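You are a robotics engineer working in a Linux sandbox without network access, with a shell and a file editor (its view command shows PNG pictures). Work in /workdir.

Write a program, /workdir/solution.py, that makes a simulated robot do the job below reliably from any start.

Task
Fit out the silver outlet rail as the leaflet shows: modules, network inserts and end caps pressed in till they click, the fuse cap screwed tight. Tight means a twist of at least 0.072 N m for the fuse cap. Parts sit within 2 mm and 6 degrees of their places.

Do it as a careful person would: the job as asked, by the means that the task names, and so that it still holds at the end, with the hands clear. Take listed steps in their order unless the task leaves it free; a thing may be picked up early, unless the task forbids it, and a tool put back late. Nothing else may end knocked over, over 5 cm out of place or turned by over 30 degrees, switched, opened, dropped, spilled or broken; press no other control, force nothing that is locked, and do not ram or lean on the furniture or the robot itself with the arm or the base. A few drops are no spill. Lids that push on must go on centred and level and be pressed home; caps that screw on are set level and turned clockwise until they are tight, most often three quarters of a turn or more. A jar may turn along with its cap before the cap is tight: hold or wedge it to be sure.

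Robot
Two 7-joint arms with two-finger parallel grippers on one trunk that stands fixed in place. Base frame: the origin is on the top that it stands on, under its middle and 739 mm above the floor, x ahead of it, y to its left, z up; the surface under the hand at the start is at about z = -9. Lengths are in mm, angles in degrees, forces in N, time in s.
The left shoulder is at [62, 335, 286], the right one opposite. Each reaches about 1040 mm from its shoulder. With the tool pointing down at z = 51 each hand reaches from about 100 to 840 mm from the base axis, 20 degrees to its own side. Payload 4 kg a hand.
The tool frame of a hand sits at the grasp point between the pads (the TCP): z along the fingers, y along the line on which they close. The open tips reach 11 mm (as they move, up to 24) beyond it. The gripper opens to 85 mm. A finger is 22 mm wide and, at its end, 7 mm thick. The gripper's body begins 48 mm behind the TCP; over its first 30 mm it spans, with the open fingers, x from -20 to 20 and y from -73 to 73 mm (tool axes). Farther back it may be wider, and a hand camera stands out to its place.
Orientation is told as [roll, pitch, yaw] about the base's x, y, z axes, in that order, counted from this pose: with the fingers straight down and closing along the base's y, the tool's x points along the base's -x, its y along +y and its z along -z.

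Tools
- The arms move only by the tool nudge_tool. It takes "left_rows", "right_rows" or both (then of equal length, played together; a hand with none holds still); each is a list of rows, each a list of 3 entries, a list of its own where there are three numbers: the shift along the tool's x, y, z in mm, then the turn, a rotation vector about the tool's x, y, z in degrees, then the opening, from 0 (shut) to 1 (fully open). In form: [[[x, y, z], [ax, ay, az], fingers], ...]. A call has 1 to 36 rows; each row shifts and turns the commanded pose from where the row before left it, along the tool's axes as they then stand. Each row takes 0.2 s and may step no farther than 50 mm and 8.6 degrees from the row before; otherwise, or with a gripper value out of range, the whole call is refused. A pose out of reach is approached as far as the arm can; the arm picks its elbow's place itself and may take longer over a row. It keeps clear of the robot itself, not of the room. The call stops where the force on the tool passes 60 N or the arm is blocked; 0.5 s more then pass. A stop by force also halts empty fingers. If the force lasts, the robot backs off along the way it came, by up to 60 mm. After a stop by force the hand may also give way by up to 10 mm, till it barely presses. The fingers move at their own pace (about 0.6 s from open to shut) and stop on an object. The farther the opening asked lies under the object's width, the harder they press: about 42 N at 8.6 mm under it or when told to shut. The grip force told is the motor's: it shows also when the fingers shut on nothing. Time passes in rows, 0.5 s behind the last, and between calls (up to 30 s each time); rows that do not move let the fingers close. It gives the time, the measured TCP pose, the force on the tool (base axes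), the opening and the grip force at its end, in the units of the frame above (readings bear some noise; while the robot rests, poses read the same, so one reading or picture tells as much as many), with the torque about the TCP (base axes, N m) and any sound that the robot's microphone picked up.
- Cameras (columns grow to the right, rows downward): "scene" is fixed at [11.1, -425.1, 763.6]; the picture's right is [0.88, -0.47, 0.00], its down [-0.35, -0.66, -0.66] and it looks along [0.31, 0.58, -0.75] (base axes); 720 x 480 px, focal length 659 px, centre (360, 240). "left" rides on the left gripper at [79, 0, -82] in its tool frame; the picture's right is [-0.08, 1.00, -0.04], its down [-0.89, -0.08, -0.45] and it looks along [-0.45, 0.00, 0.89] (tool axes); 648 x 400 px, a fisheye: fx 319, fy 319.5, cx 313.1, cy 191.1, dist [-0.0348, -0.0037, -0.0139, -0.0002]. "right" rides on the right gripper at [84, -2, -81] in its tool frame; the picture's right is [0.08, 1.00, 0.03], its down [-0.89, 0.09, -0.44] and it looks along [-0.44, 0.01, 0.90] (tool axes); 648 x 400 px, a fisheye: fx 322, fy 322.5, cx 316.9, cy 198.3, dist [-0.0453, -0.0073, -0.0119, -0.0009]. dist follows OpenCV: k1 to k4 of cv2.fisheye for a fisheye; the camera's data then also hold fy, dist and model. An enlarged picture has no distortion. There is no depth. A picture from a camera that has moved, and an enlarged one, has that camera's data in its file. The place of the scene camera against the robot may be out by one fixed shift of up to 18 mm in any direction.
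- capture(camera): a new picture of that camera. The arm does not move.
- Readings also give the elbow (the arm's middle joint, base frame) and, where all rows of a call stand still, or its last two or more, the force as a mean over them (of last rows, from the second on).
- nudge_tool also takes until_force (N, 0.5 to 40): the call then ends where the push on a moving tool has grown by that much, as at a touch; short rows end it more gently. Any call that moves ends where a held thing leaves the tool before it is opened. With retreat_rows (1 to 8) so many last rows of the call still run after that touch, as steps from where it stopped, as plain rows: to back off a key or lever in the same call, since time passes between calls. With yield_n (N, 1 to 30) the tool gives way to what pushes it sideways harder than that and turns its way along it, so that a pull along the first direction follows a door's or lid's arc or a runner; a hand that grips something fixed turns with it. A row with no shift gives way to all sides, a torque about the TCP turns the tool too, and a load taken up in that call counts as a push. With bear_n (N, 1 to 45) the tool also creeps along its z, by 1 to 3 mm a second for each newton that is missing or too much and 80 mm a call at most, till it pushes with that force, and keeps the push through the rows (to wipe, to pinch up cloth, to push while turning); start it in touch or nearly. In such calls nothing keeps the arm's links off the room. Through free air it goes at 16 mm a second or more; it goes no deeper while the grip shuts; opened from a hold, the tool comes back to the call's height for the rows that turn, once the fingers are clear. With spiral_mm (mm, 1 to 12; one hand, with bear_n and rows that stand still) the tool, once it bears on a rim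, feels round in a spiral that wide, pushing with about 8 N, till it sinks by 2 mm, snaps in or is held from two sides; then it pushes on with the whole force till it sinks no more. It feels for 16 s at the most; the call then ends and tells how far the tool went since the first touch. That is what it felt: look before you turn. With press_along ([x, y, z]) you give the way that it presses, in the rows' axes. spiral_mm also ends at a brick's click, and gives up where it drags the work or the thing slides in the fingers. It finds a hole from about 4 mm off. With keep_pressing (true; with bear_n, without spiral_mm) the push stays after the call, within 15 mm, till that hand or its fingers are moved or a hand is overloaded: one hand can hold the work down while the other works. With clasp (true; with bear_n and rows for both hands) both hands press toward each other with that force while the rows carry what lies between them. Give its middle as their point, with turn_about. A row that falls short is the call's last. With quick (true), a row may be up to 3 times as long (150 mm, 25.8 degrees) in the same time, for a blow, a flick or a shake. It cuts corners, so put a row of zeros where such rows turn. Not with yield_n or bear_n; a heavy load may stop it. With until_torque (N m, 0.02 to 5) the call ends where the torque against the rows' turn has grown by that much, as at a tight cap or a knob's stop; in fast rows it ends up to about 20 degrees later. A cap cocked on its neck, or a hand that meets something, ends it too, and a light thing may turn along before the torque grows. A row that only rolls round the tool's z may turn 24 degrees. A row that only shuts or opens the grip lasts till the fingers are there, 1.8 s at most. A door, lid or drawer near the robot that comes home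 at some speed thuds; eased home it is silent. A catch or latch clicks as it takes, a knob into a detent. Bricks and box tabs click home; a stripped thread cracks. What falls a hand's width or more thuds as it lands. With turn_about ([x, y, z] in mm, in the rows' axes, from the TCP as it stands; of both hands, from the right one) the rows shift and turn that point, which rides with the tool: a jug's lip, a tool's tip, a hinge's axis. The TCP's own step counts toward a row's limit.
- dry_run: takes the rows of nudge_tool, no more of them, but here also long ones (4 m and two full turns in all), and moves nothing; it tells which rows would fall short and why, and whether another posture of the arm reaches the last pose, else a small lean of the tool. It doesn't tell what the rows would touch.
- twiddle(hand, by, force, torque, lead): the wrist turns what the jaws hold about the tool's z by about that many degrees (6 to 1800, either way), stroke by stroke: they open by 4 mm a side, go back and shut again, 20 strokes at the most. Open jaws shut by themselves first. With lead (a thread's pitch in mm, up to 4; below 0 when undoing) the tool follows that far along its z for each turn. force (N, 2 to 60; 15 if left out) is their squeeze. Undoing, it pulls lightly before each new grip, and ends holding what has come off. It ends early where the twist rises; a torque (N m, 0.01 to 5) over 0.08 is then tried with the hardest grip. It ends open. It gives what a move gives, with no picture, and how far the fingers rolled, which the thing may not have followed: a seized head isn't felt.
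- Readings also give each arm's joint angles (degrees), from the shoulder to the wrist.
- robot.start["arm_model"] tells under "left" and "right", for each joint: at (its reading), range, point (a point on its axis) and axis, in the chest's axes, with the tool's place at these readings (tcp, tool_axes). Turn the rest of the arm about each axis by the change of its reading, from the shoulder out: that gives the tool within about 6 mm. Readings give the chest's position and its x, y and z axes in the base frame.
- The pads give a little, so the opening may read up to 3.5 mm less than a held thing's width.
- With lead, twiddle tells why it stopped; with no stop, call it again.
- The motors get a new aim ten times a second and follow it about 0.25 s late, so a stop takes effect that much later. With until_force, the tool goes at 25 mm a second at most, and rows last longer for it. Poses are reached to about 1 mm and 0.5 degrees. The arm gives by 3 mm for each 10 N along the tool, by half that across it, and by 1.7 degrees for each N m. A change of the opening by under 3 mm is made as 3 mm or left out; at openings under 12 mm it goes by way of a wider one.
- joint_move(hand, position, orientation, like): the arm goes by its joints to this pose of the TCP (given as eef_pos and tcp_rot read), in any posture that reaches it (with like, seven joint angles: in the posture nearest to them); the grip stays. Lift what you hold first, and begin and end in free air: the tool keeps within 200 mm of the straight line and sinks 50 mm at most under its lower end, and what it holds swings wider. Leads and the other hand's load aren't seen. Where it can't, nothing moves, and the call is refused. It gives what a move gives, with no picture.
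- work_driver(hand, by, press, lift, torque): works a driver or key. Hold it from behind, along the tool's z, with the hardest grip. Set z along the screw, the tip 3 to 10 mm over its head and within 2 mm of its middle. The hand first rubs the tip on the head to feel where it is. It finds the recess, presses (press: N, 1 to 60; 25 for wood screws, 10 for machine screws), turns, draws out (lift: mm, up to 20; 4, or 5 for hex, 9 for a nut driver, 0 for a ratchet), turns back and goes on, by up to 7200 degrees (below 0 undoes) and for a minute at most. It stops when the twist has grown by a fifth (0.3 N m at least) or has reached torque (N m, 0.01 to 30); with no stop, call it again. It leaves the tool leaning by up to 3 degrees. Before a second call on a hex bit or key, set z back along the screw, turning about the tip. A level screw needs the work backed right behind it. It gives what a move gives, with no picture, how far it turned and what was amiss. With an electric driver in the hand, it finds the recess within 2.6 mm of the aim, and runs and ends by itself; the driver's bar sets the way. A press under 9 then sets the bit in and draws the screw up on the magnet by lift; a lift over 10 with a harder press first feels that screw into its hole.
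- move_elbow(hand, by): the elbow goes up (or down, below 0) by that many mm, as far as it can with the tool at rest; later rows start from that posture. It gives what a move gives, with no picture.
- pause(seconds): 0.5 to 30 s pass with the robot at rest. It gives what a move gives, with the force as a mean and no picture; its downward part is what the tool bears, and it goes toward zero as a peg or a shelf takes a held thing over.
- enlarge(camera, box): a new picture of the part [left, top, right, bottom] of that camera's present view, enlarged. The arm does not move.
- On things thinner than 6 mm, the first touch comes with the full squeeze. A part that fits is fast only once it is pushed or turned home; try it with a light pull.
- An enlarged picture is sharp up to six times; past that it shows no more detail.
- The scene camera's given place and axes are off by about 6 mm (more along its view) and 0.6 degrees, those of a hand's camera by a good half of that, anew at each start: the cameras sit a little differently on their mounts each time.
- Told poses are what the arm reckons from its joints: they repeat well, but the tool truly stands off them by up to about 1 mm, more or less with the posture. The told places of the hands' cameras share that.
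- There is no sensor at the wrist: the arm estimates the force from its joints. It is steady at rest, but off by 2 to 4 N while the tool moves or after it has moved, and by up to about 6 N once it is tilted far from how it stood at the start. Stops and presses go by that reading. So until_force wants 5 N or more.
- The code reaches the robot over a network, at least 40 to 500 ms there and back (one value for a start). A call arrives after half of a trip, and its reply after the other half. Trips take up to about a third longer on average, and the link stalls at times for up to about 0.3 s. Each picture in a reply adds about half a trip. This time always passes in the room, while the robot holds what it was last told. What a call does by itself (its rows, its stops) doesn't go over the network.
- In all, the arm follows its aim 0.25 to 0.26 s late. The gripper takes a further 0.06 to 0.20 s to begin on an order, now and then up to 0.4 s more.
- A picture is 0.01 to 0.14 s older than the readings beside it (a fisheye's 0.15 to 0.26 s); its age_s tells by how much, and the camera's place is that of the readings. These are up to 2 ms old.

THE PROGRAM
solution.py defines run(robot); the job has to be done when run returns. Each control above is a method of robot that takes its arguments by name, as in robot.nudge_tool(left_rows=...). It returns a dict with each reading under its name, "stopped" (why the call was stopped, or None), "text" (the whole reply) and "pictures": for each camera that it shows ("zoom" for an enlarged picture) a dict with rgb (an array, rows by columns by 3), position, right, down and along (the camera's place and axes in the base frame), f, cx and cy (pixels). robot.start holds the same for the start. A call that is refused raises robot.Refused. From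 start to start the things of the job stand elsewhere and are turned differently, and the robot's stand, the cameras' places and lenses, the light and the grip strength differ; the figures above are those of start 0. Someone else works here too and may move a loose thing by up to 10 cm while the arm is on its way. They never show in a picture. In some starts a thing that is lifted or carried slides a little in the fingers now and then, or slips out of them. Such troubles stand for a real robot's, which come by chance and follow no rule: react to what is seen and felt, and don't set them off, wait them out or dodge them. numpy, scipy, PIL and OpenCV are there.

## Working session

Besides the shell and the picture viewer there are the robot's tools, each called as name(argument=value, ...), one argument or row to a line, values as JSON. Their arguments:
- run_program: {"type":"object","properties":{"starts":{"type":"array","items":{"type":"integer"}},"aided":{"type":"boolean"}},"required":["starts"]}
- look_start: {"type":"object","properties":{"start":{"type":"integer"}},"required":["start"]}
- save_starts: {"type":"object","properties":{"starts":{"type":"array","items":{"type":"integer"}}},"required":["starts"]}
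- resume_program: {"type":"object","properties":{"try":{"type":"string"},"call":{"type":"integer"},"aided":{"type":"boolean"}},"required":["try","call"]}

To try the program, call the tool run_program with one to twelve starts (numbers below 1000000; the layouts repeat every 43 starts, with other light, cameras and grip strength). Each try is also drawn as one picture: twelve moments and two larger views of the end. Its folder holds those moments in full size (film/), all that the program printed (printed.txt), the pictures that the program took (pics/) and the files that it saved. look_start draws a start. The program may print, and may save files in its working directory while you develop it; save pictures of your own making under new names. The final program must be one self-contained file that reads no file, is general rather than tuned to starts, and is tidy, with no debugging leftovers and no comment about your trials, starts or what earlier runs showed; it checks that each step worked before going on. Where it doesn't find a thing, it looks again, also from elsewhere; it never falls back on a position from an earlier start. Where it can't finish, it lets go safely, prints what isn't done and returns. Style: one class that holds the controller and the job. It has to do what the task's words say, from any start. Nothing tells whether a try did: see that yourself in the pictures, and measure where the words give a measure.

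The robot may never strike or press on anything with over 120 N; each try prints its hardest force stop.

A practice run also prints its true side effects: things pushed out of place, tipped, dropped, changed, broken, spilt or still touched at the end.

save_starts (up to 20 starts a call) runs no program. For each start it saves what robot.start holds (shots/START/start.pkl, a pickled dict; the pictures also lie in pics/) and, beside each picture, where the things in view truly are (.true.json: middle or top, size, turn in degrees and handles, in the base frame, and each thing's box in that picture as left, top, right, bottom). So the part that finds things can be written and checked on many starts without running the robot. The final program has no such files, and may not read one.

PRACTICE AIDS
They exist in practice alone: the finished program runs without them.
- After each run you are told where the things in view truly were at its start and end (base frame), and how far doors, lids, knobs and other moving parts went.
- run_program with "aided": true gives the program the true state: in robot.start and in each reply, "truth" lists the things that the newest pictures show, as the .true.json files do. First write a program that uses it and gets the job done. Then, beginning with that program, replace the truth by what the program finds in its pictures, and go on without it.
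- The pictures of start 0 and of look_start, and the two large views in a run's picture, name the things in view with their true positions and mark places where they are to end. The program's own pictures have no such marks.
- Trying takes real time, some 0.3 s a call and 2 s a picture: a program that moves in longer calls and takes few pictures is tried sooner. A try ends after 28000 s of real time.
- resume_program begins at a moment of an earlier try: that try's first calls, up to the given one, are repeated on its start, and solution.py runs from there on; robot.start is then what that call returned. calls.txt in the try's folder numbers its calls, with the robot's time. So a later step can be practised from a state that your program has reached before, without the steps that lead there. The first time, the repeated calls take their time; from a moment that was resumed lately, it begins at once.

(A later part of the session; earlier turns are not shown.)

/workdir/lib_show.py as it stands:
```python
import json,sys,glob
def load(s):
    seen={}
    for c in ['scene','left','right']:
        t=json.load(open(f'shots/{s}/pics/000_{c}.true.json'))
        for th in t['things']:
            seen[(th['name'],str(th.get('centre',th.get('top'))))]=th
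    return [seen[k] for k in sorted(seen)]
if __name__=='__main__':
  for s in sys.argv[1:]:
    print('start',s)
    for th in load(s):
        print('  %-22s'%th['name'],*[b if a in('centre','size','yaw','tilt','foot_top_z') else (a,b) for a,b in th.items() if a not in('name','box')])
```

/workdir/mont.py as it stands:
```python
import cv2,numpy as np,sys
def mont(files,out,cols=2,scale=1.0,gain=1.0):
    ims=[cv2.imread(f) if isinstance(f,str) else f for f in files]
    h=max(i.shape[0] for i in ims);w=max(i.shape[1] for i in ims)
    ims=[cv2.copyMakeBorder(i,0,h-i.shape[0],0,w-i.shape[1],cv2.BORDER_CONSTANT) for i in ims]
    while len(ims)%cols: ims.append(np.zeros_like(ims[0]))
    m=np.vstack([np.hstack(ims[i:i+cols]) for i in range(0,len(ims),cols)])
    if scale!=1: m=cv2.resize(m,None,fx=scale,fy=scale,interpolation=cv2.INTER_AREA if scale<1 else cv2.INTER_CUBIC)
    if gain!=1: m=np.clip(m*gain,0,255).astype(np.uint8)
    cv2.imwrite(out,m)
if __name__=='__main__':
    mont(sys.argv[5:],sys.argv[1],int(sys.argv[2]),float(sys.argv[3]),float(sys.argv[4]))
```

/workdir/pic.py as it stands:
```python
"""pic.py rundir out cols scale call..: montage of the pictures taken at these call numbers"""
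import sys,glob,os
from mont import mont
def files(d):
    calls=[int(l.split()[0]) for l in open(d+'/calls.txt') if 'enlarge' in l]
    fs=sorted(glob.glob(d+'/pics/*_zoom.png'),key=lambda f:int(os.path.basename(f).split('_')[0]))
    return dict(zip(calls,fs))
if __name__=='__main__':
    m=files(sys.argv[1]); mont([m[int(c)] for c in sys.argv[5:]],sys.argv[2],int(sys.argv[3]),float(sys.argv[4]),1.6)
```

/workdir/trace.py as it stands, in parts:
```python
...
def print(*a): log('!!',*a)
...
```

```bash
cd /workdir && cat src/c_vision.py; cat t_e.py
```

```text
# ---------------------------------------------------------------------------------------------
# Seeing: shapes are searched for by their edges, fitted to them, and judged by edges and colours.
# ---------------------------------------------------------------------------------------------

def make_view(picture, camera=None, blind=()):
    """A picture with its camera's pose and the boxes that block its sight."""
    axes = Rotation.from_matrix(np.column_stack([picture[key] for key in ('right', 'down', 'along')]))
    told = frame(picture['position'], axes.as_matrix())
    return Record(rgb=picture['rgb'], camera=camera, told=told, pose=told, blind=list(blind), cache={}, grey=np.float32([80, 78, 70]),
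                  focal=np.array([picture['f'], picture.get('fy', picture['f'])]),
                  centre=np.array([picture['cx'], picture['cy']]) - 0.5, bend=picture.get('dist'))


def project(view, points):
    local = within(view.pose, points)
    if view.bend is None:
        return view.centre + view.focal * local[..., :2] / np.maximum(local[..., 2:], 1.0)
    angle = np.arctan2(np.linalg.norm(local[..., :2], axis=-1, keepdims=True), local[..., 2:]).clip(0, 1.3)
    bent = angle * (1 + sum(k * angle ** (2 * i + 2) for i, k in enumerate(view.bend)))
    return view.centre + view.focal * unit(local[..., :2]) * bent


def in_sight(view, points, screens=()):
    """Which points lie in the picture with nothing known in front of them."""
    pixels, eye = project(view, points), view.pose[:3, 3]
    seen = ((pixels > 3) & (pixels < np.array(view.rgb.shape[1::-1]) - 4)).all(1)
    seen &= unit(points - eye) @ view.pose[:3, 2] > 0.55
    return seen & ~hidden(view.blind, points, eye) & ~hidden(screens, points, eye, -0.3)


def sample(image, pixels):
    """The image's values at a two-dimensional array of pixel places."""
    return cv2.remap(image, np.float32(pixels), None, cv2.INTER_LINEAR, borderMode=cv2.BORDER_REPLICATE)


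def smoothed(view, blur):
    """The picture in logarithmic brightness, so that edges count alike in light and shade."""
    level = max(0, round(2 * np.log2(blur / 0.8)))
    if level not in view.cache:
        view.cache[level] = np.log(cv2.GaussianBlur(np.float32(view.rgb), (0, 0), 0.8 * 2 ** (level / 2)) + 40)
    return view.cache[level]


def facing_edges(shape, eye):
    """Which of a shape's edge points an eye (in the shape's frame) can see."""
    front = np.einsum('ijk,ik->ij', shape.normals, unit(eye - shape.points)) > 0.02
    seen = np.where(shape.smooth, front[:, 0] != front[:, 1], front.any(1))
    return seen & ~hidden(shape.cores, shape.points, eye, -0.4)


def find_edges(shape, pose, view, reach, screens=()):
    """Looks across each visible edge of a shape, up to reach mm, for the edge in the picture.

    Gives the points, the directions in space in which they were tested, how far along these the
    picture's edges lie, how clear those are (0 to 1) and what length each point stands for.
    """
    eye = view.pose[:3, 3]
    points = apply(pose, shape.points)
    seen = facing_edges(shape, within(pose, eye)) & in_sight(view, points, screens)
    if seen.sum() < 4:
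        return None
    points, tangents = points[seen], shape.tangents[seen] @ pose[:3, :3].T
    across = np.cross(unit(points - eye), tangents)
    lengths = shape.lengths[seen] * np.linalg.norm(across, axis=1)
    across = unit(across)
    pixels = project(view, points)
    per_mm, along = project(view, points + across) - pixels, project(view, points + tangents) - pixels
    zoom = float(np.median(np.linalg.norm(per_mm, axis=1)))
    step = max(reach / 10, 0.5 / zoom)
    count = int(np.ceil(reach / step)) + 2
    offsets = np.arange(-count, count + 1) * step
    blur = max(0.8, 0.8 * step * zoom)
    line = pixels[:, None] + per_mm[:, None] * offsets[:, None]
    strips = [sample(smoothed(view, blur), line + along[:, None] * aside) for aside in (-1, -0.5, 0, 0.5, 1)]
    profile = np.mean(strips, 0)
    change = profile[:, 2:] - profile[:, :-2]
    rising = (shape.bright[seen] @ pose[:3, :3].T * across).sum(1, keepdims=True)
    slope = np.linalg.norm(change, axis=2) / (2 * step * zoom) * (rising * change.sum(2) >= 0)
    skew = np.linalg.norm(strips[3] - strips[1], axis=2)[:, 1:-1]
    strength = slope * np.hypot(blur, 0.9) * 2.5
    peaks = (slope[:, 1:-1] >= slope[:, :-2]) & (slope[:, 1:-1] > slope[:, 2:])
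    clear = np.maximum(strength - skew, 0)[:, 1:-1]
    clear = peaks * clear ** 2 / (clear ** 2 + 0.1 ** 2)
    best = (clear * np.exp(-(offsets[2:-2] / reach) ** 2)).argmax(1)
    rows = np.arange(len(points))
    before, at, after = (slope[rows, best + i] for i in range(3))
    gaps = offsets[best + 2] + step * np.clip(0.5 * (after - before) / (2 * at - before - after + 1e-9), -1, 1)
    return Record(points=points, across=across, gaps=gaps, clear=clear[rows, best], lengths=lengths,
                  zoom=zoom, seen=seen)


def solve_robustly(blocks, founds, tolerance, spread, drift):
    """The step that best closes the found gaps, outliers aside; each unknown's spread draws it back."""
    step = np.zeros(len(spread))
    if not blocks:
        return step
    matrix, gaps = np.vstack(blocks), np.concatenate([found.gaps for found in founds])
    weights = np.concatenate([found.clear * found.lengths for found in founds])
    stiffness = 1 / np.square(spread)
    for width in (3, 2, 1, 1):
        trust = weights / (1 + ((gaps - matrix @ step) / (tolerance * width)) ** 2) ** 2 / (3 * tolerance) ** 2
        step = np.linalg.solve((matrix.T * trust) @ matrix + np.diag(stiffness),
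                               (matrix.T * trust) @ gaps - stiffness * drift)
    return step


def motion_rows(found, pivot, axes=np.eye(3)):
    """How the found gaps close with a shift (mm) and a turn (degrees) about a pivot."""
    return np.hstack([found.across @ axes, np.radians(np.cross(found.points - pivot, found.across)) @ axes])


def moved(pose, step, pivot):
    spin = turn(step[3:6])
    return frame(pivot + step[:3] + spin @ (pose[:3, 3] - pivot), spin @ pose[:3, :3])


def fit_pose(shape, pose, views, reaches, spread, axes=np.eye(3), screens=()):
    """Draws a shape onto the pictures' edges, and judges it there.

    spread tells how far it may well be off along and about the given axes. Each camera may be
    a little off too.
    """
    size = 6 + 3 * len(views)
    spread = np.concatenate([spread, np.full(size - 6, 0.3 if len(views) > 1 else 0.001)])
    drift, basis = np.zeros(size), np.kron(np.eye(2), axes)
    slack = drift[6:].reshape(-1, 3)
    for reach in reaches:
        pivot = apply(pose, shape.middle)
        blocks, founds = [], []
        for i, view in enumerate(views):
            found = find_edges(shape, shifted(pose, slack[i]), view, reach, screens)
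            if found:
                block = np.zeros((len(found.gaps), size))
                block[:, :6] = motion_rows(found, pivot, axes)
                block[:, 6 + 3 * i:9 + 3 * i] = found.across
                blocks.append(block)
                founds.append(found)
        step = solve_robustly(blocks, founds, reach / 3, spread, drift)
        drift += step
        pose = moved(pose, basis @ step[:6], pivot)
    eased = [Record(**{**vars(view), 'pose': shifted(view.pose, -shift)}) for view, shift in zip(views, slack)]
    return judge(shape, pose, eased, screens, reaches[-1])


def calibrate(shape, pose, scale, views, reaches, doubt):
    """Fits a level shape's pose and size together with how each camera sits off its told place.

    doubt is how many mm the shape's height may be off. Corrects the views' poses, and gives the
    shape's pose, its size and the cameras' corrections.
    """
    mounts = {view.camera: inverse(view.told) @ view.pose for view in views}
    columns = {camera: slice(7 + 6 * i, 13 + 6 * i) for i, camera in enumerate(mounts)}
    first = 7 + 6 * len(mounts)
    spread = np.array([30, 30, doubt, 0.03, 0.03, 3, 0.05] + [3, 3, 5, 0.4, 0.4, 0.4] * len(mounts)
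                      + [0.3] * 3 * len(views))
    drift = np.zeros(len(spread))
    slack = drift[first:].reshape(-1, 3)
    for camera, mount in mounts.items():
        drift[columns[camera]] = *mount[:3, 3], *turn_of(mount[:3, :3])
    for reach in reaches:
        blocks, founds = [], []
        for i, view in enumerate(views):
            found = find_edges(scaled(shape, scale), shifted(pose, slack[i]), view, reach)
            if found:
                block = np.zeros((len(found.gaps), len(spread)))
                block[:, :6] = motion_rows(found, pose[:3, 3])
                block[:, 6] = ((found.points - pose[:3, 3]) * found.across).sum(1)
                block[:, columns[view.camera]] = -motion_rows(found, view.pose[:3, 3], view.pose[:3, :3])
                block[:, first + 3 * i:first + 3 * i + 3] = found.across
                blocks.append(block)
                founds.append(found)
        step = solve_robustly(blocks, founds, reach / 3, spread, drift)
        drift += step
        pose, scale = moved(pose, step, pose[:3, 3]), scale * (1 + step[6])
        for camera, column in columns.items():
            mounts[camera] = mounts[camera] @ frame(step[column][:3], turn(step[column][3:]))
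        for view in views:
            view.pose = view.told @ mounts[view.camera]
    return pose, scale, mounts


def edge_match(shape, pose, views, tolerance, screens=()):
    """The length of a shape's edges that the pictures bear out, and the length that they ought to show."""
    shown, due = 0.0, 0.0
    for view in views:
        found = find_edges(shape, pose, view, 2 * tolerance, screens)
        if found:
            shown += found.lengths @ (found.clear * np.exp(-(found.gaps / tolerance) ** 2))
            due += found.lengths.sum()
    return shown, due


def colour_scores(view, samples, shade=0.0):
    """How well samples of a smoothed picture match each colour, measured against the board's grey."""
    red, green, blue = np.moveaxis(np.maximum(np.exp(samples) - 40, 0) / view.grey, -1, 0)
    warm, fresh, peak = red - (green + blue) / 2, 0.866 * (green - blue), np.maximum(np.maximum(red, green), blue)
    hue, brightness = np.degrees(np.arctan2(fresh, warm)), np.log(peak + 0.1) + shade
    vivid = np.clip(np.hypot(warm, fresh) / (peak + 0.15) * 7 - 0.8, 0, 1)
    scores = [vivid * np.exp(-np.square(((hue - middle + 180) % 360 - 180) / width)) for middle, width in HUES.values()]
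    return scores + [(1 - vivid) * np.exp(-np.square((brightness - brightness.clip(*span)) / 0.25))
                     for span in SHADES.values()]


def colour_match(shape, pose, views, screens=()):
    """The area of a shape's faces that shows in the right colour, and the area that ought to."""
    shown, due = 0.0, 0.0
    points, normals = apply(pose, shape.spots), shape.facing @ pose[:3, :3].T
    for view in views:
        eye = view.pose[:3, 3]
        areas = shape.patch * (normals * unit(eye - points)).sum(1)
        seen = (areas > 0.15 * shape.patch) & in_sight(view, points, screens)
        seen &= ~hidden(shape.cores, shape.spots, within(pose, eye), -0.4)
        if seen.any():
            samples = sample(smoothed(view, 0.8), project(view, points[seen])[None])[0]
            scores = np.array(colour_scores(view, samples, 0.55 * (1 - normals[seen, 2].clip(0, 1))))
            shown += areas[seen] @ scores[shape.colours[seen], np.arange(seen.sum())]
            due += areas[seen].sum()
    return shown, due


def judge(shape, pose, views, screens=(), tolerance=1.0):
    """A pose with the shares of its edges and colours that the pictures bear out, and its weight of evidence."""
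    edges, edges_due = edge_match(shape, pose, views, tolerance, screens)
    faces, faces_due = colour_match(shape, pose, views, screens)
    edge_share, colour_share = edges / (edges_due + 10), faces / (faces_due + 10)
    return Record(pose=pose, edges=edge_share, colours=colour_share, credible=edge_share > 0.45 and colour_share > 0.5,
                  weight=edges - 0.4 * edges_due + 0.15 * (faces - 0.7 * faces_due))
from dev import *
import json,pic
d='runs/024_start0'; F=pic.files(d)
def pv(c,cam):
    p=json.load(open(F[c][:-3]+'json')); p['rgb']=cv2.imread(F[c])[...,::-1].copy(); return make_view(p,cam)
cs=sorted(F)[:12]; views=[pv(c,'right' if i<6 else 'left') for i,c in enumerate(cs)]
rail=frame([221,41,-3.7],turn(Z*-86.4))
rail,s,m=calibrate(rail_shape(),rail,.943,views,[6,5,4,3,2,1.5,1,1,.7,.7],6)
def V(c,cam):
    v=pv(c,cam); v.pose=v.told@m[cam]; return v
sh=scaled(part_shape('insert'),s)
vs=[V(392,'right'),V(396,'right'),V(405,'left')]
ims=[]
for rest in resting_poses(sh)[1:3]:
  for yaw in (-55,35,125,215):
    p=shifted(yawed(yaw)@rest,[349,-108,-3.7])
    p=fit_pose(sh,p,views+vs[:2],[5,4,3,2,1.5,1.2],[4,4,3,6,6,10]).pose
    print(yaw,p[:3,2],*['%.2f %.2f %4.0f |'%(j.edges,j.colours,j.weight) for j in [fit_pose(sh,p,w,[3,2,1.5,1,.7],[2,2,.7,1.5,1.5,4]) for w in (views,vs[:1],vs[1:2],vs[2:])]])
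for v in vs:
    u=project(v,np.array([349,-108,3.])).astype(int); ims.append(cv2.getRectSubPix(v.rgb[...,::-1].copy(),(260,260),tuple(map(float,u))))
mont(ims,'v/a.png',3,1,1.5)
```

```bash
cd /workdir && grep -n enlarge runs/027_start58/calls.txt | awk '{print $1}' | tr '\n' ' '; python pic.py runs/027_start58 v/a.png 3 0.6 252 254 259 261 271 300; python - <<'E'
import lib_show,collections
C=collections.Counter(); S=collections.defaultdict(list)
import numpy as np
for n in range(87):
    try: T=lib_show.load(n)
    except Exception as e: continue
    T=T if isinstance(T,list) else list(T.values())
    s=[t for t in T if 'board' in t['name']][0]['size'][0]/540
    for t in T:
        k=t['name']; 
        if 'tilt' in t: C[k,int(round(t['tilt']/45)*45)]+=1
        S[k].append(np.array(t['size'])/s)
for k in sorted(C): 
    if 'cap' in k[0] or 'module' in k[0] or 'insert' in k[0]: print(k,C[k])
for k in S:
    if 'cap' in k or 'module' in k or 'insert' in k or 'rail' in k: print(k,np.mean(S[k],0).round(2),np.std(S[k],0).round(2))
E
```

```text
5:5 8:8 10:10 12:12 14:14 16:16 22:22 32:32 36:36 39:39 49:49 53:53 57:57 68:68 76:76 88:88 94:94 106:106 108:108 110:110 116:116 181:181 186:186 190:190 199:199 205:205 211:211 213:213 230:230 236:236 252:252 254:254 259:259 261:261 271:271 290:290 294:294 300:300 305:305 310:310 315:315 322:322 330:330 335:335 340:340 345:345 Traceback (most recent call last):
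  File "<stdin>", line 12, in <module>
KeyError: 'size'
```

View /workdir/v/a.png

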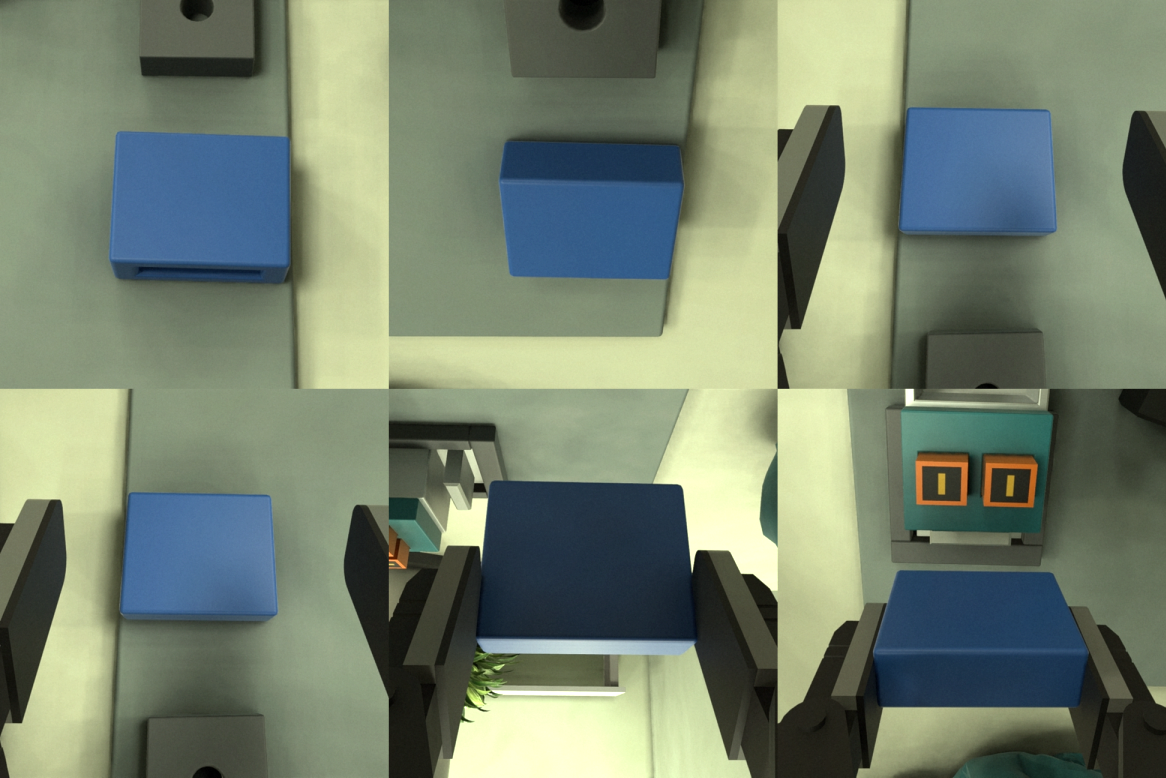

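```bash
cd /workdir && python - <<'E'
import lib_show,collections
C=collections.Counter(); S=collections.defaultdict(list)
import numpy as np
for n in range(87):
    try: T=lib_show.load(n)
    except Exception as e: continue
    T=T if isinstance(T,list) else list(T.values())
    s=[t for t in T if 'board' in t['name']][0]['size'][0]/540
    if n==0: print([t for t in T if 'end cap' in t['name'] or 'fuse cap' in t['name']])
    for t in T:
        k=t['name']; 
        if 'tilt' in t: C[k,int(round(t['tilt']/45)*45)]+=1
        if 'size' in t: S[k].append(np.array(t['size'])/s)
for k in sorted(C): 
    if 'cap' in k[0] or 'module' in k[0] or 'insert' in k[0]: print(k,C[k])
for k in S:
    if 'cap' in k or 'module' in k or 'insert' in k or 'rail' in k: print(k,np.mean(S[k],0).round(2),np.std(S[k],0).round(2))
E
cat src/c_vision2.py
```

```text
[{'name': 'blue end cap', 'centre': [291.0, 221.0, 5.0], 'size': [17.0, 49.0, 39.0], 'yaw': -13.0, 'tilt': 90, 'foot_top_z': [-4.0, 14.0], 'box': [561, 58, 598, 104]}, {'name': 'blue end cap', 'centre': [401.0, -143.0, 16.0], 'size': [17.0, 49.0, 39.0], 'yaw': 90.0, 'tilt': 0, 'foot_top_z': [-4.0, 35.0], 'box': [343, 80, 366, 127]}, {'name': 'fuse cap', 'centre': [441.0, -68.0, 3.0], 'size': [22.0, 22.0, 25.0], 'yaw': 81.0, 'tilt': 0, 'foot_top_z': [-9.0, 16.0], 'box': [397, 131, 417, 150]}]
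def make_area(views, corners, margin, cell, known=()):
    """A grid over the bench that spans some points, for a search in what the views show beside known boxes."""
    low, high = np.min(corners, 0)[:2] - margin, np.max(corners, 0)[:2] + margin
    grid = np.stack(np.meshgrid(*(np.arange(a, b, cell) for a, b in zip(low, high)), [0.0], indexing='ij'), -1)
    masks = [np.ones(view.rgb.shape[:2], np.float32) for view in views]
    for (view, mask), (middle, half) in itertools.product(zip(views, masks), known):
        outline = apply(middle, CORNERS * (half + 1.5))
        if within(view.pose, outline)[:, 2].min() > 10:
            cv2.fillConvexPoly(mask, cv2.convexHull(np.int32(project(view, outline))), 0)
    return Record(views=views, masks=masks, grid=np.float32(grid[:, :, 0]), cell=cell, layers={})


def evidence(area, height):
    """Maps of the area at a height: what speaks for an edge in each of eight directions, and for each colour."""
    level = round(height / (2 * area.cell))
    if level not in area.layers:
        points = area.grid + Z * level * 2 * area.cell
        coarse = points[2::5, 2::5]
        maps = np.zeros((8 + len(COLOURS), *points.shape[:2]), np.float32)
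        cover = np.full(points.shape[:2], 0.4, np.float32)
        for view, mask in zip(area.views, area.masks):
            seen = in_sight(view, coarse.reshape(-1, 3)).reshape(coarse.shape[:2])
            if seen.any():
                distance = np.median(np.linalg.norm(coarse[seen] - view.pose[:3, 3], axis=1))
                seen = cv2.resize(np.float32(seen), points.shape[1::-1])
                rows, columns = (slice(indices.min(), indices.max() + 1) for indices in np.nonzero(seen))
                pixels = project(view, points[rows, columns])
                flat = sample(smoothed(view, 0.6 * area.cell * view.focal[0] / distance), pixels)
                seen = seen[rows, columns] * sample(mask, pixels)
                maps[:, rows, columns] += seen * np.array(edge_maps(flat) + colour_scores(view, flat))
                cover[rows, columns] += seen
        area.layers[level] = maps / cover
    return area.layers[level]


def edge_maps(image):
    along_x, along_y = cv2.Sobel(image, -1, 0, 1) / 3, cv2.Sobel(image, -1, 1, 0) / 3
    xx, yy, xy = ((a * b) @ np.ones(3, np.float32) for a, b in ((along_x, along_x), (along_y, along_y), (along_x, along_y)))
    squares = [np.maximum(float(np.cos(angle)) * (yy - xx) - float(np.sin(angle)) * 2 * xy - (xx + yy) / 2, 0)
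               for angle in np.arange(8) * np.pi / 4]
    return [square / (square + 0.1 ** 2) - 0.25 for square in squares]


def search(shape, poses, area, colour_share, count=1, detail=40):
    """Slides a shape over an area in each of some poses. Gives the best places as (score, pose)."""
    rim = int(max(np.abs(apply(pose, shape.corners)[:, :2]).max() for pose in poses) / area.cell) + 1
    places = area.grid[rim:-rim, rim:-rim]
    rows, columns = places.shape[:2]
    best, which = np.full((rows, columns), -9, np.float32), np.zeros((rows, columns), int)

    def mean_map(points, channels, most):
        total = np.zeros_like(best)
        chosen = np.linspace(0, len(points) - 1, most).astype(int)
        for point, channel in zip(points[chosen], channels[chosen]):
            i, j = rim + round(point[0] / area.cell), rim + round(point[1] / area.cell)
            total += evidence(area, point[2])[channel, i:i + rows, j:j + columns]
        return total / most

    for index, pose in enumerate(poses):
        above, tangents = within(pose, Z * 1e5), shape.tangents @ pose[:3, :3].T
        edges = facing_edges(shape, above) & (np.abs(tangents[:, 2]) < 0.9)
        directions = np.round(np.arctan2(tangents[:, 1], tangents[:, 0]) * 8 / np.pi).astype(int) % 8
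        score = mean_map(apply(pose, shape.points[edges]), directions[edges], detail)
        if colour_share:
            spots = (shape.facing @ pose[2, :3] > 0.5) & ~hidden(shape.cores, shape.spots, above, -0.4)
            score += colour_share * mean_map(apply(pose, shape.spots[spots]), 8 + shape.colours[spots], detail // 2)
        which[score > best] = index
        best = np.maximum(best, score)
    peaks = sorted(zip(*np.nonzero(best >= cv2.dilate(best, np.ones((9, 9))))), key=lambda at: -best[at])
    return [(float(best[at]), shifted(poses[which[at]], places[at])) for at in peaks[:count]]


def board_guesses(view):
    """Poses and sizes that the board may have, by one picture of the whole bench."""
    shape, area = board_shape(), make_area([view], [[180, -300], [440, 240]], 330, 4)
    poses = [yawed(yaw) for yaw in np.arange(-130, -49, 2)]
    found = [(score, pose, scale) for scale in np.arange(0.9, 1.11, 0.02)
             for score, pose in search(scaled(shape, scale), poses, area, 0, 3, 130)]
    guesses = []
    for _, pose, scale in sorted(found, key=lambda guess: -guess[0]):
        if all(apart(pose, other)[0] > 20 for other, _ in guesses):
            guesses.append((pose, scale))
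    return guesses[:5]


def find_board(views, guesses):
    """Fits each guess. Gives how well the best one shows (0 to 1), its pose, its size and the cameras' corrections."""
    shape, results = board_shape(), []
    for pose, scale in guesses:
        copies = [Record(**vars(view)) for view in views]
        pose, scale, mounts = calibrate(shape, pose, scale, copies, [16, 14, 12, 9, 7, 5, 4, 3], 5)
        shown, due = edge_match(scaled(shape, scale), pose, copies, 2)
        results.append((shown / (due + 500), pose, scale, mounts))
    return max(results, key=lambda result: result[0])


def find_leaflet(views, board, known):
    """The leaflet that leans behind the board: how well it shows (0 to 1) and its pose."""
    shape, results = leaflet_shape(), []
    area = make_area(views, apply(board, [[x, y, 0] for x in (-160, 160) for y in (130, 250)]), 230, 3, known)
    area.grid[..., 2] = board[2, 3] - 3
    poses = [frame(axes=board[:3, :3] @ turn(Z * yaw) @ turn(X * 58)) for yaw in np.arange(-12, 12.1, 1.5)]
    for _, pose in search(shape, poses, area, 0, 8, 130):
        pose = fit_pose(shape, pose, views, [8, 6, 4, 3, 2, 2], [8, 8, 2, 2, 0.2, 2], board[:3, :3], known).pose
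        shown, due = edge_match(shape, pose, views, 1.5, known)
        results.append((shown / (due + 300), pose))
    return max(results, key=lambda result: result[0])


def read_order(view, leaflet):
    """How plainly the leaflet's view from above reads (0 to 1), and the modules that it shows in the bays."""
    def samples(points):
        return sample(smoothed(view, 1.2), project(view, apply(leaflet, PLAN_ON_LEAFLET + points * PLAN_SCALE)))

    kinds, readings = [*PITCHES, 'white'], []
    paper = np.median(samples(np.linspace([-150, -50, 0], [150, -50, 0])[None]), (0, 1))
    lit = Record(grey=(np.exp(paper) - 40) / 2.3)
    fields = np.array([[[x + dx, y, 0] for dx in (-7, 0, 7) for y in (-21, -18, 18, 21)]
                       for x in [x for x, _ in BAYS] + list(TONGUES)])
    misfit = np.array([[PITCHES[kind] != pitch for kind in kinds] for _, pitch in BAYS])
    for shift in itertools.product(range(-36, 37, 3), (-4, 0, 4), [0]):
        scores = np.mean(colour_scores(lit, samples(fields + shift)), 2).T
        table = scores[:len(BAYS), [COLOURS.index(kind) for kind in kinds]] - 9 * misfit
        bays, chosen = linear_sum_assignment(table, maximize=True)
        clarity = np.mean([*table[bays, chosen], *scores[len(BAYS):, COLOURS.index('blue')]])
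        readings.append((clarity, [kinds[index] for index in chosen]))
    return max(readings)


def lying_poses(shape):
    """Groups of the poses in which a part can lie on level ground."""
    sweeps = (90, 360, 0, 90) if shape.round else (180, 360, 360, 180)
    return [[yawed(yaw) @ rest for yaw in range(first, first + 90, 10)]
            for rest, sweep in zip(resting_poses(shape), sweeps) for first in range(0, sweep, 90)]


def tumbled_poses(shape):
    """Groups of the poses in which a part can end up when it falls on other things."""
    turns = [turn(Z * yaw) @ turn(Y * tilt) @ turn(Z * spin) for tilt in range(0, 181, 30)
             for yaw in np.linspace(0, 360, 1 + int(15 * np.sin(np.radians(tilt))), endpoint=False)
             for spin in ([0] if shape.round else range(0, 180, 18))]
    return [[frame(Z * height, axes) @ frame(-shape.middle) for axes in turns[first::3]]
            for height in range(12, 70, 11) for first in range(3)]


def sightings(shape, groups, views, area, others):
    """The ways in which a part may well lie in an area, clear of other things' boxes, the likeliest first."""
    def is_clear(pose):
        return np.mean(distance_to(others, apply(pose, 0.6 * shape.spots + 0.4 * shape.middle)) < 0) < 0.5

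    def fitted(pose):
        middle = apply(pose, shape.middle)
        return fit_pose(shape, pose, [view for view in views if in_sight(view, middle[None])[0]],
                        [5, 4, 3, 2, 1.5, 1], [4, 4, 4, 8, 8, 10],
                        screens=[other for other in others if distance_to([other], middle) < 80])

    def ranked(found):
        return sorted((sighting for sighting in found if sighting.credible and is_clear(sighting.pose)),
                      key=lambda sighting: -sighting.weight)

    guesses, tried = [], []
    for poses in groups:
        guesses += [guess for guess in search(shape, poses, area, 0.5, 12) if is_clear(guess[1])][:4]
    guesses.sort(key=lambda guess: -guess[0])
    for score, pose in guesses:
        crowd = sum(differing(shape, pose, other)[0] < 20 for other in tried)
        if score > max(0.25, guesses[0][0] - 0.25) and len(tried) < 24 and crowd < max(8, len(groups) - 4):
            tried.append(pose)
    found = ranked(map(fitted, tried))
    return ranked(found + [fitted(pose) for best in found[:1] for pose in look_alikes(shape, best.pose)])Traceback (most recent call last):
  File "<stdin>", line 8, in <module>
IndexError: list index out of range
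```

```bash
cd /workdir && python - <<'E'
import lib_show,collections
C=collections.Counter(); S=collections.defaultdict(list)
import numpy as np
for n in range(87):
    try: 
        T=lib_show.load(n)
        s=[t for t in T if 'board' in t['name']][0]['size'][0]/540
    except Exception as e: continue
    for t in T:
        k=t['name']; 
        if 'tilt' in t: C[k,int(round(t['tilt']/45)*45)]+=1
        if 'size' in t: S[k].append(np.array(t['size'])/s)
        if k=='fuse cap' and t['tilt']>20: print(n,t['tilt'],t['foot_top_z'],t['centre'],end='; ')
print()
for k in sorted(C): 
    if 'cap' in k[0] or 'module' in k[0] or 'insert' in k[0]: print(k,C[k],end='; ')
print()
for k in S:
    if 'cap' in k or 'module' in k or 'insert' in k or 'rail' in k: print(k,np.mean(S[k],0).round(2),np.std(S[k],0).round(2))
E
```

```text
12 90 [-2.0, 24.0] [345.0, -352.0, 11.0]; 15 180 [-9.0, 17.0] [523.0, -119.0, 4.0]; 24 180 [-7.0, 19.0] [474.0, -179.0, 6.0]; 46 180 [-9.0, 18.0] [469.0, -29.0, 4.0]; 55 90 [-2.0, 24.0] [345.0, -352.0, 11.0]; 67 180 [-7.0, 19.0] [474.0, -178.0, 6.0]; 85 90 [-6.0, 22.0] [352.0, -191.0, 8.0]; 
('black switch module', 0) 42; ('black switch module', 90) 43; ('blue end cap', 0) 16; ('blue end cap', 90) 154; ('fuse cap', 0) 78; ('fuse cap', 90) 3; ('fuse cap', 180) 4; ('green charger module', 0) 85; ('grey fuse module', 0) 82; ('grey fuse module', 90) 1; ('grey fuse module', 180) 2; ('network insert', 0) 17; ('network insert', 90) 153; ('red backup module', 0) 85; ('teal data module', 0) 85; ('white mains module', 0) 170; ('yellow video module', 0) 83; ('yellow video module', 90) 2; 
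black switch module [29.36 52.06 35.98] [0.3  0.27 0.29]
blue end cap [18.42 52.06 40.93] [0.27 0.27 0.28]
fuse cap [22.95 22.95 26.73] [0.32 0.32 0.27]
green charger module [29.36 52.06 33.  ] [0.3  0.27 0.28]
grey fuse module [29.36 52.06 33.  ] [0.3  0.27 0.28]
network insert [15.04 17.04 21.5 ] [0.29 0.29 0.25]
outlet rail [341.94  52.08  34.09] [0.31 0.31 0.28]
outlet rail leaflet [420.77 193.35 265.49] [19.33  8.88 12.2 ]
red backup module [44.42 52.06 33.  ] [0.29 0.27 0.28]
teal data module [44.42 52.06 33.  ] [0.29 0.27 0.28]
white mains module [44.42 52.06 33.  ] [0.29 0.27 0.28]
yellow video module [29.36 52.06 33.  ] [0.3  0.27 0.28]
```

```bash
cd /workdir && for s in 0 2 49 55; do echo "=== $s"; grep "twidd" runs/027_start$s/log.txt | sed 's/screw_tight<advance//; s/by=90 force=25 torque=0.1 lead=1.5//' | cut -c1-220; done; cat runs/027_start2/printed.txt | head -30
```

```text
=== 0
#94 283s  twidd l  [214.8, 141.4, 68.1] [0.0, -0.1, 48.5] F [-0.8, -0.1, -2.0] op 32.1 T [-0.01, -0.14, -0.05] ['fingers rolled: 90.0', 'strokes: 2']
#119 335s  twidd r  [214.9, 140.3, 68.0] [0.1, 0.3, 58.7] F [-0.4, -0.6, 0.1] op 32.1 T [0.14, 0.03, 0.05] ['fingers rolled: 90.0', 'strokes: 2']
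#126 352s  twidd r  [214.4, 141.6, 67.9] [0.1, -0.4, 58.3] F [-1.3, -0.5, -0.6] op 32.1 T [0.15, 0.03, -0.13] ['fingers rolled: 90.0', 'strokes: 2']
#128 363s  twidd r  [215.5, 141.2, 68.1] [0.2, 0.4, 58.4] F [-0.7, -0.8, -0.6] op 32.1 T [0.28, -0.01, -0.04] ['fingers rolled: 90.0', 'strokes: 2']
#130 374s  twidd r  [214.6, 141.6, 67.5] [-0.3, -0.2, 58.3] F [-1.1, -1.8, -1.1] op 32.1 T [0.4, -0.01, -0.14] ['fingers rolled: 90.0', 'strokes: 2']
#132 385s  twidd r  [215.2, 141.1, 68.9] [0.2, 0.1, 58.5] F [-0.4, -0.6, -0.5] op 32.1 T [0.17, 0.03, 0.05] ['fingers rolled: 90.0', 'strokes: 2']
#134 396s  twidd r  [214.7, 141.2, 67.5] [0.0, 0.0, 58.5] F [-0.7, -0.7, 0.4] op 32.1 T [0.16, 0.07, -0.02] ['fingers rolled: 90.0', 'strokes: 2']
#137 408s  twidd r  [215.0, 141.0, 68.3] [0.1, 0.0, 58.3] F [-0.5, -1.8, -0.1] op 32.1 T [0.33, 0.08, 0.01] ['fingers rolled: 90.0', 'strokes: 2']
#139 419s  twidd r  [215.0, 141.1, 68.1] [-0.4, 0.1, 58.1] F [-0.2, -1.1, 0.1] op 32.1 T [0.15, 0.13, 0.02] ['fingers rolled: 90.0', 'strokes: 2']
#142 431s  twidd r  [215.0, 141.2, 67.7] [-0.2, 0.0, 58.5] F [-0.2, -0.4, -0.1] op 32.1 T [0.08, 0.09, -0.05] ['fingers rolled: 90.0', 'strokes: 2']
#145 444s  twidd r  [215.1, 141.2, 69.0] [0.2, -0.3, 58.5] F [-0.1, -0.7, -0.5] op 32.1 T [0.23, 0.14, -0.02] ['fingers rolled: 90.0', 'strokes: 2']
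#149 457s  twidd r  [215.5, 141.3, 67.3] [0.1, 0.1, 58.4] F [0.2, -0.7, -0.6] op 32.1 T [0.12, 0.14, -0.11] ['fingers rolled: 90.0', 'strokes: 2']
#152 470s  twidd r  [214.9, 140.9, 68.8] [-0.1, 0.1, 58.2] F [-0.5, -1.2, 0.8] op 32.1 T [0.27, 0.13, -0.06] ['fingers rolled: 90.0', 'strokes: 2']
#154 481s  twidd r  [215.2, 141.6, 67.9] [0.0, -0.1, 58.8] F [0.1, -0.7, -1.2] op 32.1 T [0.07, 0.24, -0.18] ['fingers rolled: 90.0', 'strokes: 2']
#161 502s  twidd r  [214.3, 141.6, 68.1] [0.1, -0.3, 140.1] F [-0.6, -1.5, 0.5] op 32.1 T [0.28, -0.03, -0.1] ['fingers rolled: 2.0', 'strokes: 2', 'stopped: the twist at the wrist rose to the torque asked for']
=== 2
#83 234s  twidd r  [234.6, 223.7, 82.9] [0.0, 0.1, -37.0] F [-1.2, 1.0, -0.6] op 35.5 T [-0.17, -0.15, 0.22] ['fingers rolled: 90.0', 'strokes: 2']
#90 251s  twidd r  [234.0, 224.0, 81.8] [0.2, 0.1, -36.6] F [-0.3, 1.0, 1.1] op 35.5 T [-0.1, -0.05, 0.01] ['fingers rolled: 90.0', 'strokes: 2']
#97 266s  twidd r  [234.0, 224.3, 83.3] [-0.2, 0.0, -37.0] F [-0.9, 0.6, 1.2] op 35.5 T [0.07, -0.2, 0.15] ['fingers rolled: 90.0', 'strokes: 2']
#99 277s  twidd r  [234.1, 224.1, 82.9] [0.1, -0.2, -36.8] F [-1.4, 1.1, 0.6] op 35.1 T [-0.07, -0.25, 0.13] ['fingers rolled: 90.0', 'strokes: 2']
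#101 288s  twidd r  [234.4, 224.2, 83.4] [-0.1, 0.0, -36.7] F [-0.8, 0.4, -0.3] op 35.1 T [-0.04, -0.03, 0.14] ['fingers rolled: 90.0', 'strokes: 2']
#104 300s  twidd r  [234.4, 224.3, 82.0] [-0.1, 0.0, -36.8] F [0.1, 0.8, 0.3] op 35.1 T [-0.03, 0.02, 0.09] ['fingers rolled: 90.0', 'strokes: 2']
#107 311s  twidd r  [234.5, 224.0, 83.6] [0.1, 0.0, -36.9] F [0.1, 1.3, 0.4] op 35.5 T [-0.15, -0.07, 0.0] ['fingers rolled: 90.0', 'strokes: 2']
#110 323s  twidd r  [234.4, 224.2, 83.1] [-0.1, 0.2, -36.9] F [-0.9, -1.0, 0.5] op 35.5 T [0.15, -0.17, 0.17] ['fingers rolled: 90.0', 'strokes: 2']
#113 335s  twidd r  [234.1, 224.3, 82.8] [0.0, 0.0, -36.7] F [-0.6, 0.6, 0.1] op 35.5 T [-0.12, -0.14, 0.02] ['fingers rolled: 90.0', 'strokes: 2']
#116 347s  twidd r  [234.5, 223.9, 84.3] [-0.1, 0.0, -36.7] F [-1.0, 1.7, -0.5] op 35.5 T [-0.26, -0.19, 0.06] ['fingers rolled: 90.0', 'strokes: 2']
#118 361s  twidd r  [234.1, 223.6, 83.0] [-0.1, -0.2, 48.2] F [-0.7, 1.4, 0.7] op 35.5 T [-0.13, -0.1, 0.02] ['fingers rolled: 1.0', 'strokes: 2', 'stopped: the twist at the wrist rose to the torque asked for']
=== 49
#112 294s  twidd l  [296.7, 121.4, 71.1] [0.2, 0.3, -66.7] F [0.2, 1.8, 3.2] op 32.0 T [-0.15, 0.08, -0.07] ['fingers rolled: 90.0', 'strokes: 2']
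#119 310s  twidd l  [296.5, 122.6, 70.4] [-0.2, 0.1, -66.9] F [-0.3, 2.2, 2.0] op 32.0 T [-0.1, -0.01, 0.06] ['fingers rolled: 90.0', 'strokes: 2']
#121 320s  twidd l  [296.8, 121.8, 71.4] [0.1, -0.3, -66.7] F [2.2, 1.6, 1.9] op 32.0 T [-0.18, 0.47, 0.16] ['fingers rolled: 90.0', 'strokes: 2']
#124 332s  twidd l  [296.8, 122.3, 71.1] [-0.1, -0.1, -67.0] F [1.9, 1.0, 2.1] op 32.0 T [0.05, 0.31, 0.08] ['fingers rolled: 90.0', 'strokes: 2']
#127 343s  twidd l  [296.6, 122.6, 70.8] [0.1, 0.1, -66.6] F [1.0, 1.2, 1.5] op 32.0 T [-0.08, 0.22, 0.14] ['fingers rolled: 90.0', 'strokes: 2']
#129 354s  twidd l  [297.1, 122.4, 70.5] [0.3, 0.2, -67.0] F [1.1, 1.4, 1.5] op 32.0 T [0.01, 0.23, 0.09] ['fingers rolled: 90.0', 'strokes: 2']
#136 369s  twidd l  [296.8, 123.4, 71.0] [0.0, 0.1, -66.5] F [2.7, 3.0, 0.9] op 32.0 T [-0.46, 0.5, 0.12] ['fingers rolled: 90.0', 'strokes: 2']
#143 384s  twidd l  [297.0, 122.5, 71.3] [-0.4, 0.0, -67.1] F [-0.2, 1.6, 2.6] op 32.0 T [-0.13, 0.02, 0.05] ['fingers rolled: 90.0', 'strokes: 2']
#150 399s  twidd l  [296.7, 121.9, 70.6] [0.1, -0.3, -66.8] F [1.6, 0.1, 1.2] op 32.0 T [0.06, 0.42, 0.1] ['fingers rolled: 90.0', 'strokes: 2']
#153 410s  twidd l  [296.7, 122.4, 71.4] [0.2, -0.1, -67.0] F [3.0, 0.6, -0.3] op 32.0 T [-0.06, 0.38, 0.05] ['fingers rolled: 90.0', 'strokes: 2']
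#156 422s  twidd l  [296.8, 122.5, 71.1] [0.1, 0.2, -66.8] F [-0.2, -1.3, 1.1] op 32.0 T [0.34, 0.06, 0.04] ['fingers rolled: 90.0', 'strokes: 2']
#158 432s  twidd l  [297.0, 122.6, 71.3] [-0.3, 0.1, -66.6] F [1.1, -1.4, 1.6] op 32.0 T [0.42, 0.03, 0.04] ['fingers rolled: 90.0', 'strokes: 2']
#161 444s  twidd l  [297.2, 122.7, 70.6] [0.0, -0.3, -66.6] F [1.0, 0.5, 2.6] op 32.0 T [0.19, 0.02, 0.13] ['fingers rolled: 90.0', 'strokes: 2']
#165 462s  twidd l  [297.1, 122.4, 71.7] [0.2, -0.3, 7.3] F [0.8, 1.2, 1.6] op 31.6 T [-0.06, 0.13, -0.12] ['fingers rolled: 42.0', 'strokes: 2', 'stopped: the twist at the wrist rose to the torque asked for']
=== 55
#113 308s  twidd l  [204.2, -128.5, 72.8] [0.0, 0.1, -56.2] F [-0.4, 0.5, 1.6] op 32.5 T [-0.26, 0.08, 0.14] ['fingers rolled: 90.0', 'strokes: 2']
#119 323s  twidd l  [203.8, -128.8, 72.6] [0.0, 0.0, -56.4] F [-0.2, 1.1, 1.5] op 32.5 T [-0.24, 0.24, 0.05] ['fingers rolled: 90.0', 'strokes: 2']
#121 333s  twidd l  [204.1, -130.8, 73.0] [-0.1, -0.1, -56.8] F [-1.1, 2.9, 2.5] op 32.5 T [-0.44, 0.02, 0.01] ['fingers rolled: 90.0', 'strokes: 2']
#123 343s  twidd l  [204.3, -129.2, 73.6] [0.1, -0.2, -56.2] F [-0.7, 2.1, 3.5] op 32.5 T [-0.33, -0.02, 0.07] ['fingers rolled: 90.0', 'strokes: 2']
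#125 354s  twidd l  [204.0, -129.3, 72.9] [-0.1, -0.1, -56.5] F [0.9, 2.0, 2.2] op 32.5 T [-0.33, 0.37, -0.03] ['fingers rolled: 90.0', 'strokes: 2']
#127 364s  twidd l  [204.2, -129.7, 72.5] [0.1, 0.1, -56.4] F [2.1, 2.8, 2.1] op 32.5 T [-0.33, 0.38, 0.2] ['fingers rolled: 90.0', 'strokes: 2']
#134 379s  twidd l  [204.2, -129.4, 74.0] [0.2, 0.1, -56.3] F [-1.0, 1.6, 0.4] op 31.9 T [-0.3, -0.15, -0.09] ['fingers rolled: 90.0', 'strokes: 2']
#141 395s  twidd l  [204.1, -129.5, 72.2] [0.1, -0.1, -56.7] F [-0.7, 1.7, 2.4] op 32.5 T [-0.36, 0.03, 0.02] ['fingers rolled: 90.0', 'strokes: 2']
#148 410s  twidd l  [204.2, -129.9, 73.3] [-0.1, 0.1, -56.3] F [0.5, 1.6, 1.2] op 31.9 T [-0.26, 0.09, 0.04] ['fingers rolled: 90.0', 'strokes: 2']
#155 426s  twidd l  [204.6, -130.2, 72.5] [0.1, -0.2, -56.4] F [0.0, 2.2, 1.6] op 31.9 T [-0.39, 0.17, -0.03] ['fingers rolled: 90.0', 'strokes: 2']
#158 437s  twidd l  [204.1, -129.4, 73.0] [0.0, 0.2, -56.2] F [-0.2, 1.5, 1.7] op 31.9 T [-0.14, 0.14, -0.01] ['fingers rolled: 90.0', 'strokes: 2']
#163 451s  twidd l  [204.5, -129.9, 72.9] [-0.1, 0.2, -56.7] F [-0.1, 2.8, 0.5] op 31.9 T [-0.45, 0.09, -0.1] ['fingers rolled: 90.0', 'strokes: 2']
#166 469s  twidd l  [204.3, -129.4, 72.3] [0.1, -0.2, -53.0] F [1.9, 1.7, 1.5] op 32.5 T [-0.25, 0.41, 0.0] ['fingers rolled: 63.0', 'strokes: 3', 'stopped: the twist at the wrist rose to the torque asked for']
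```

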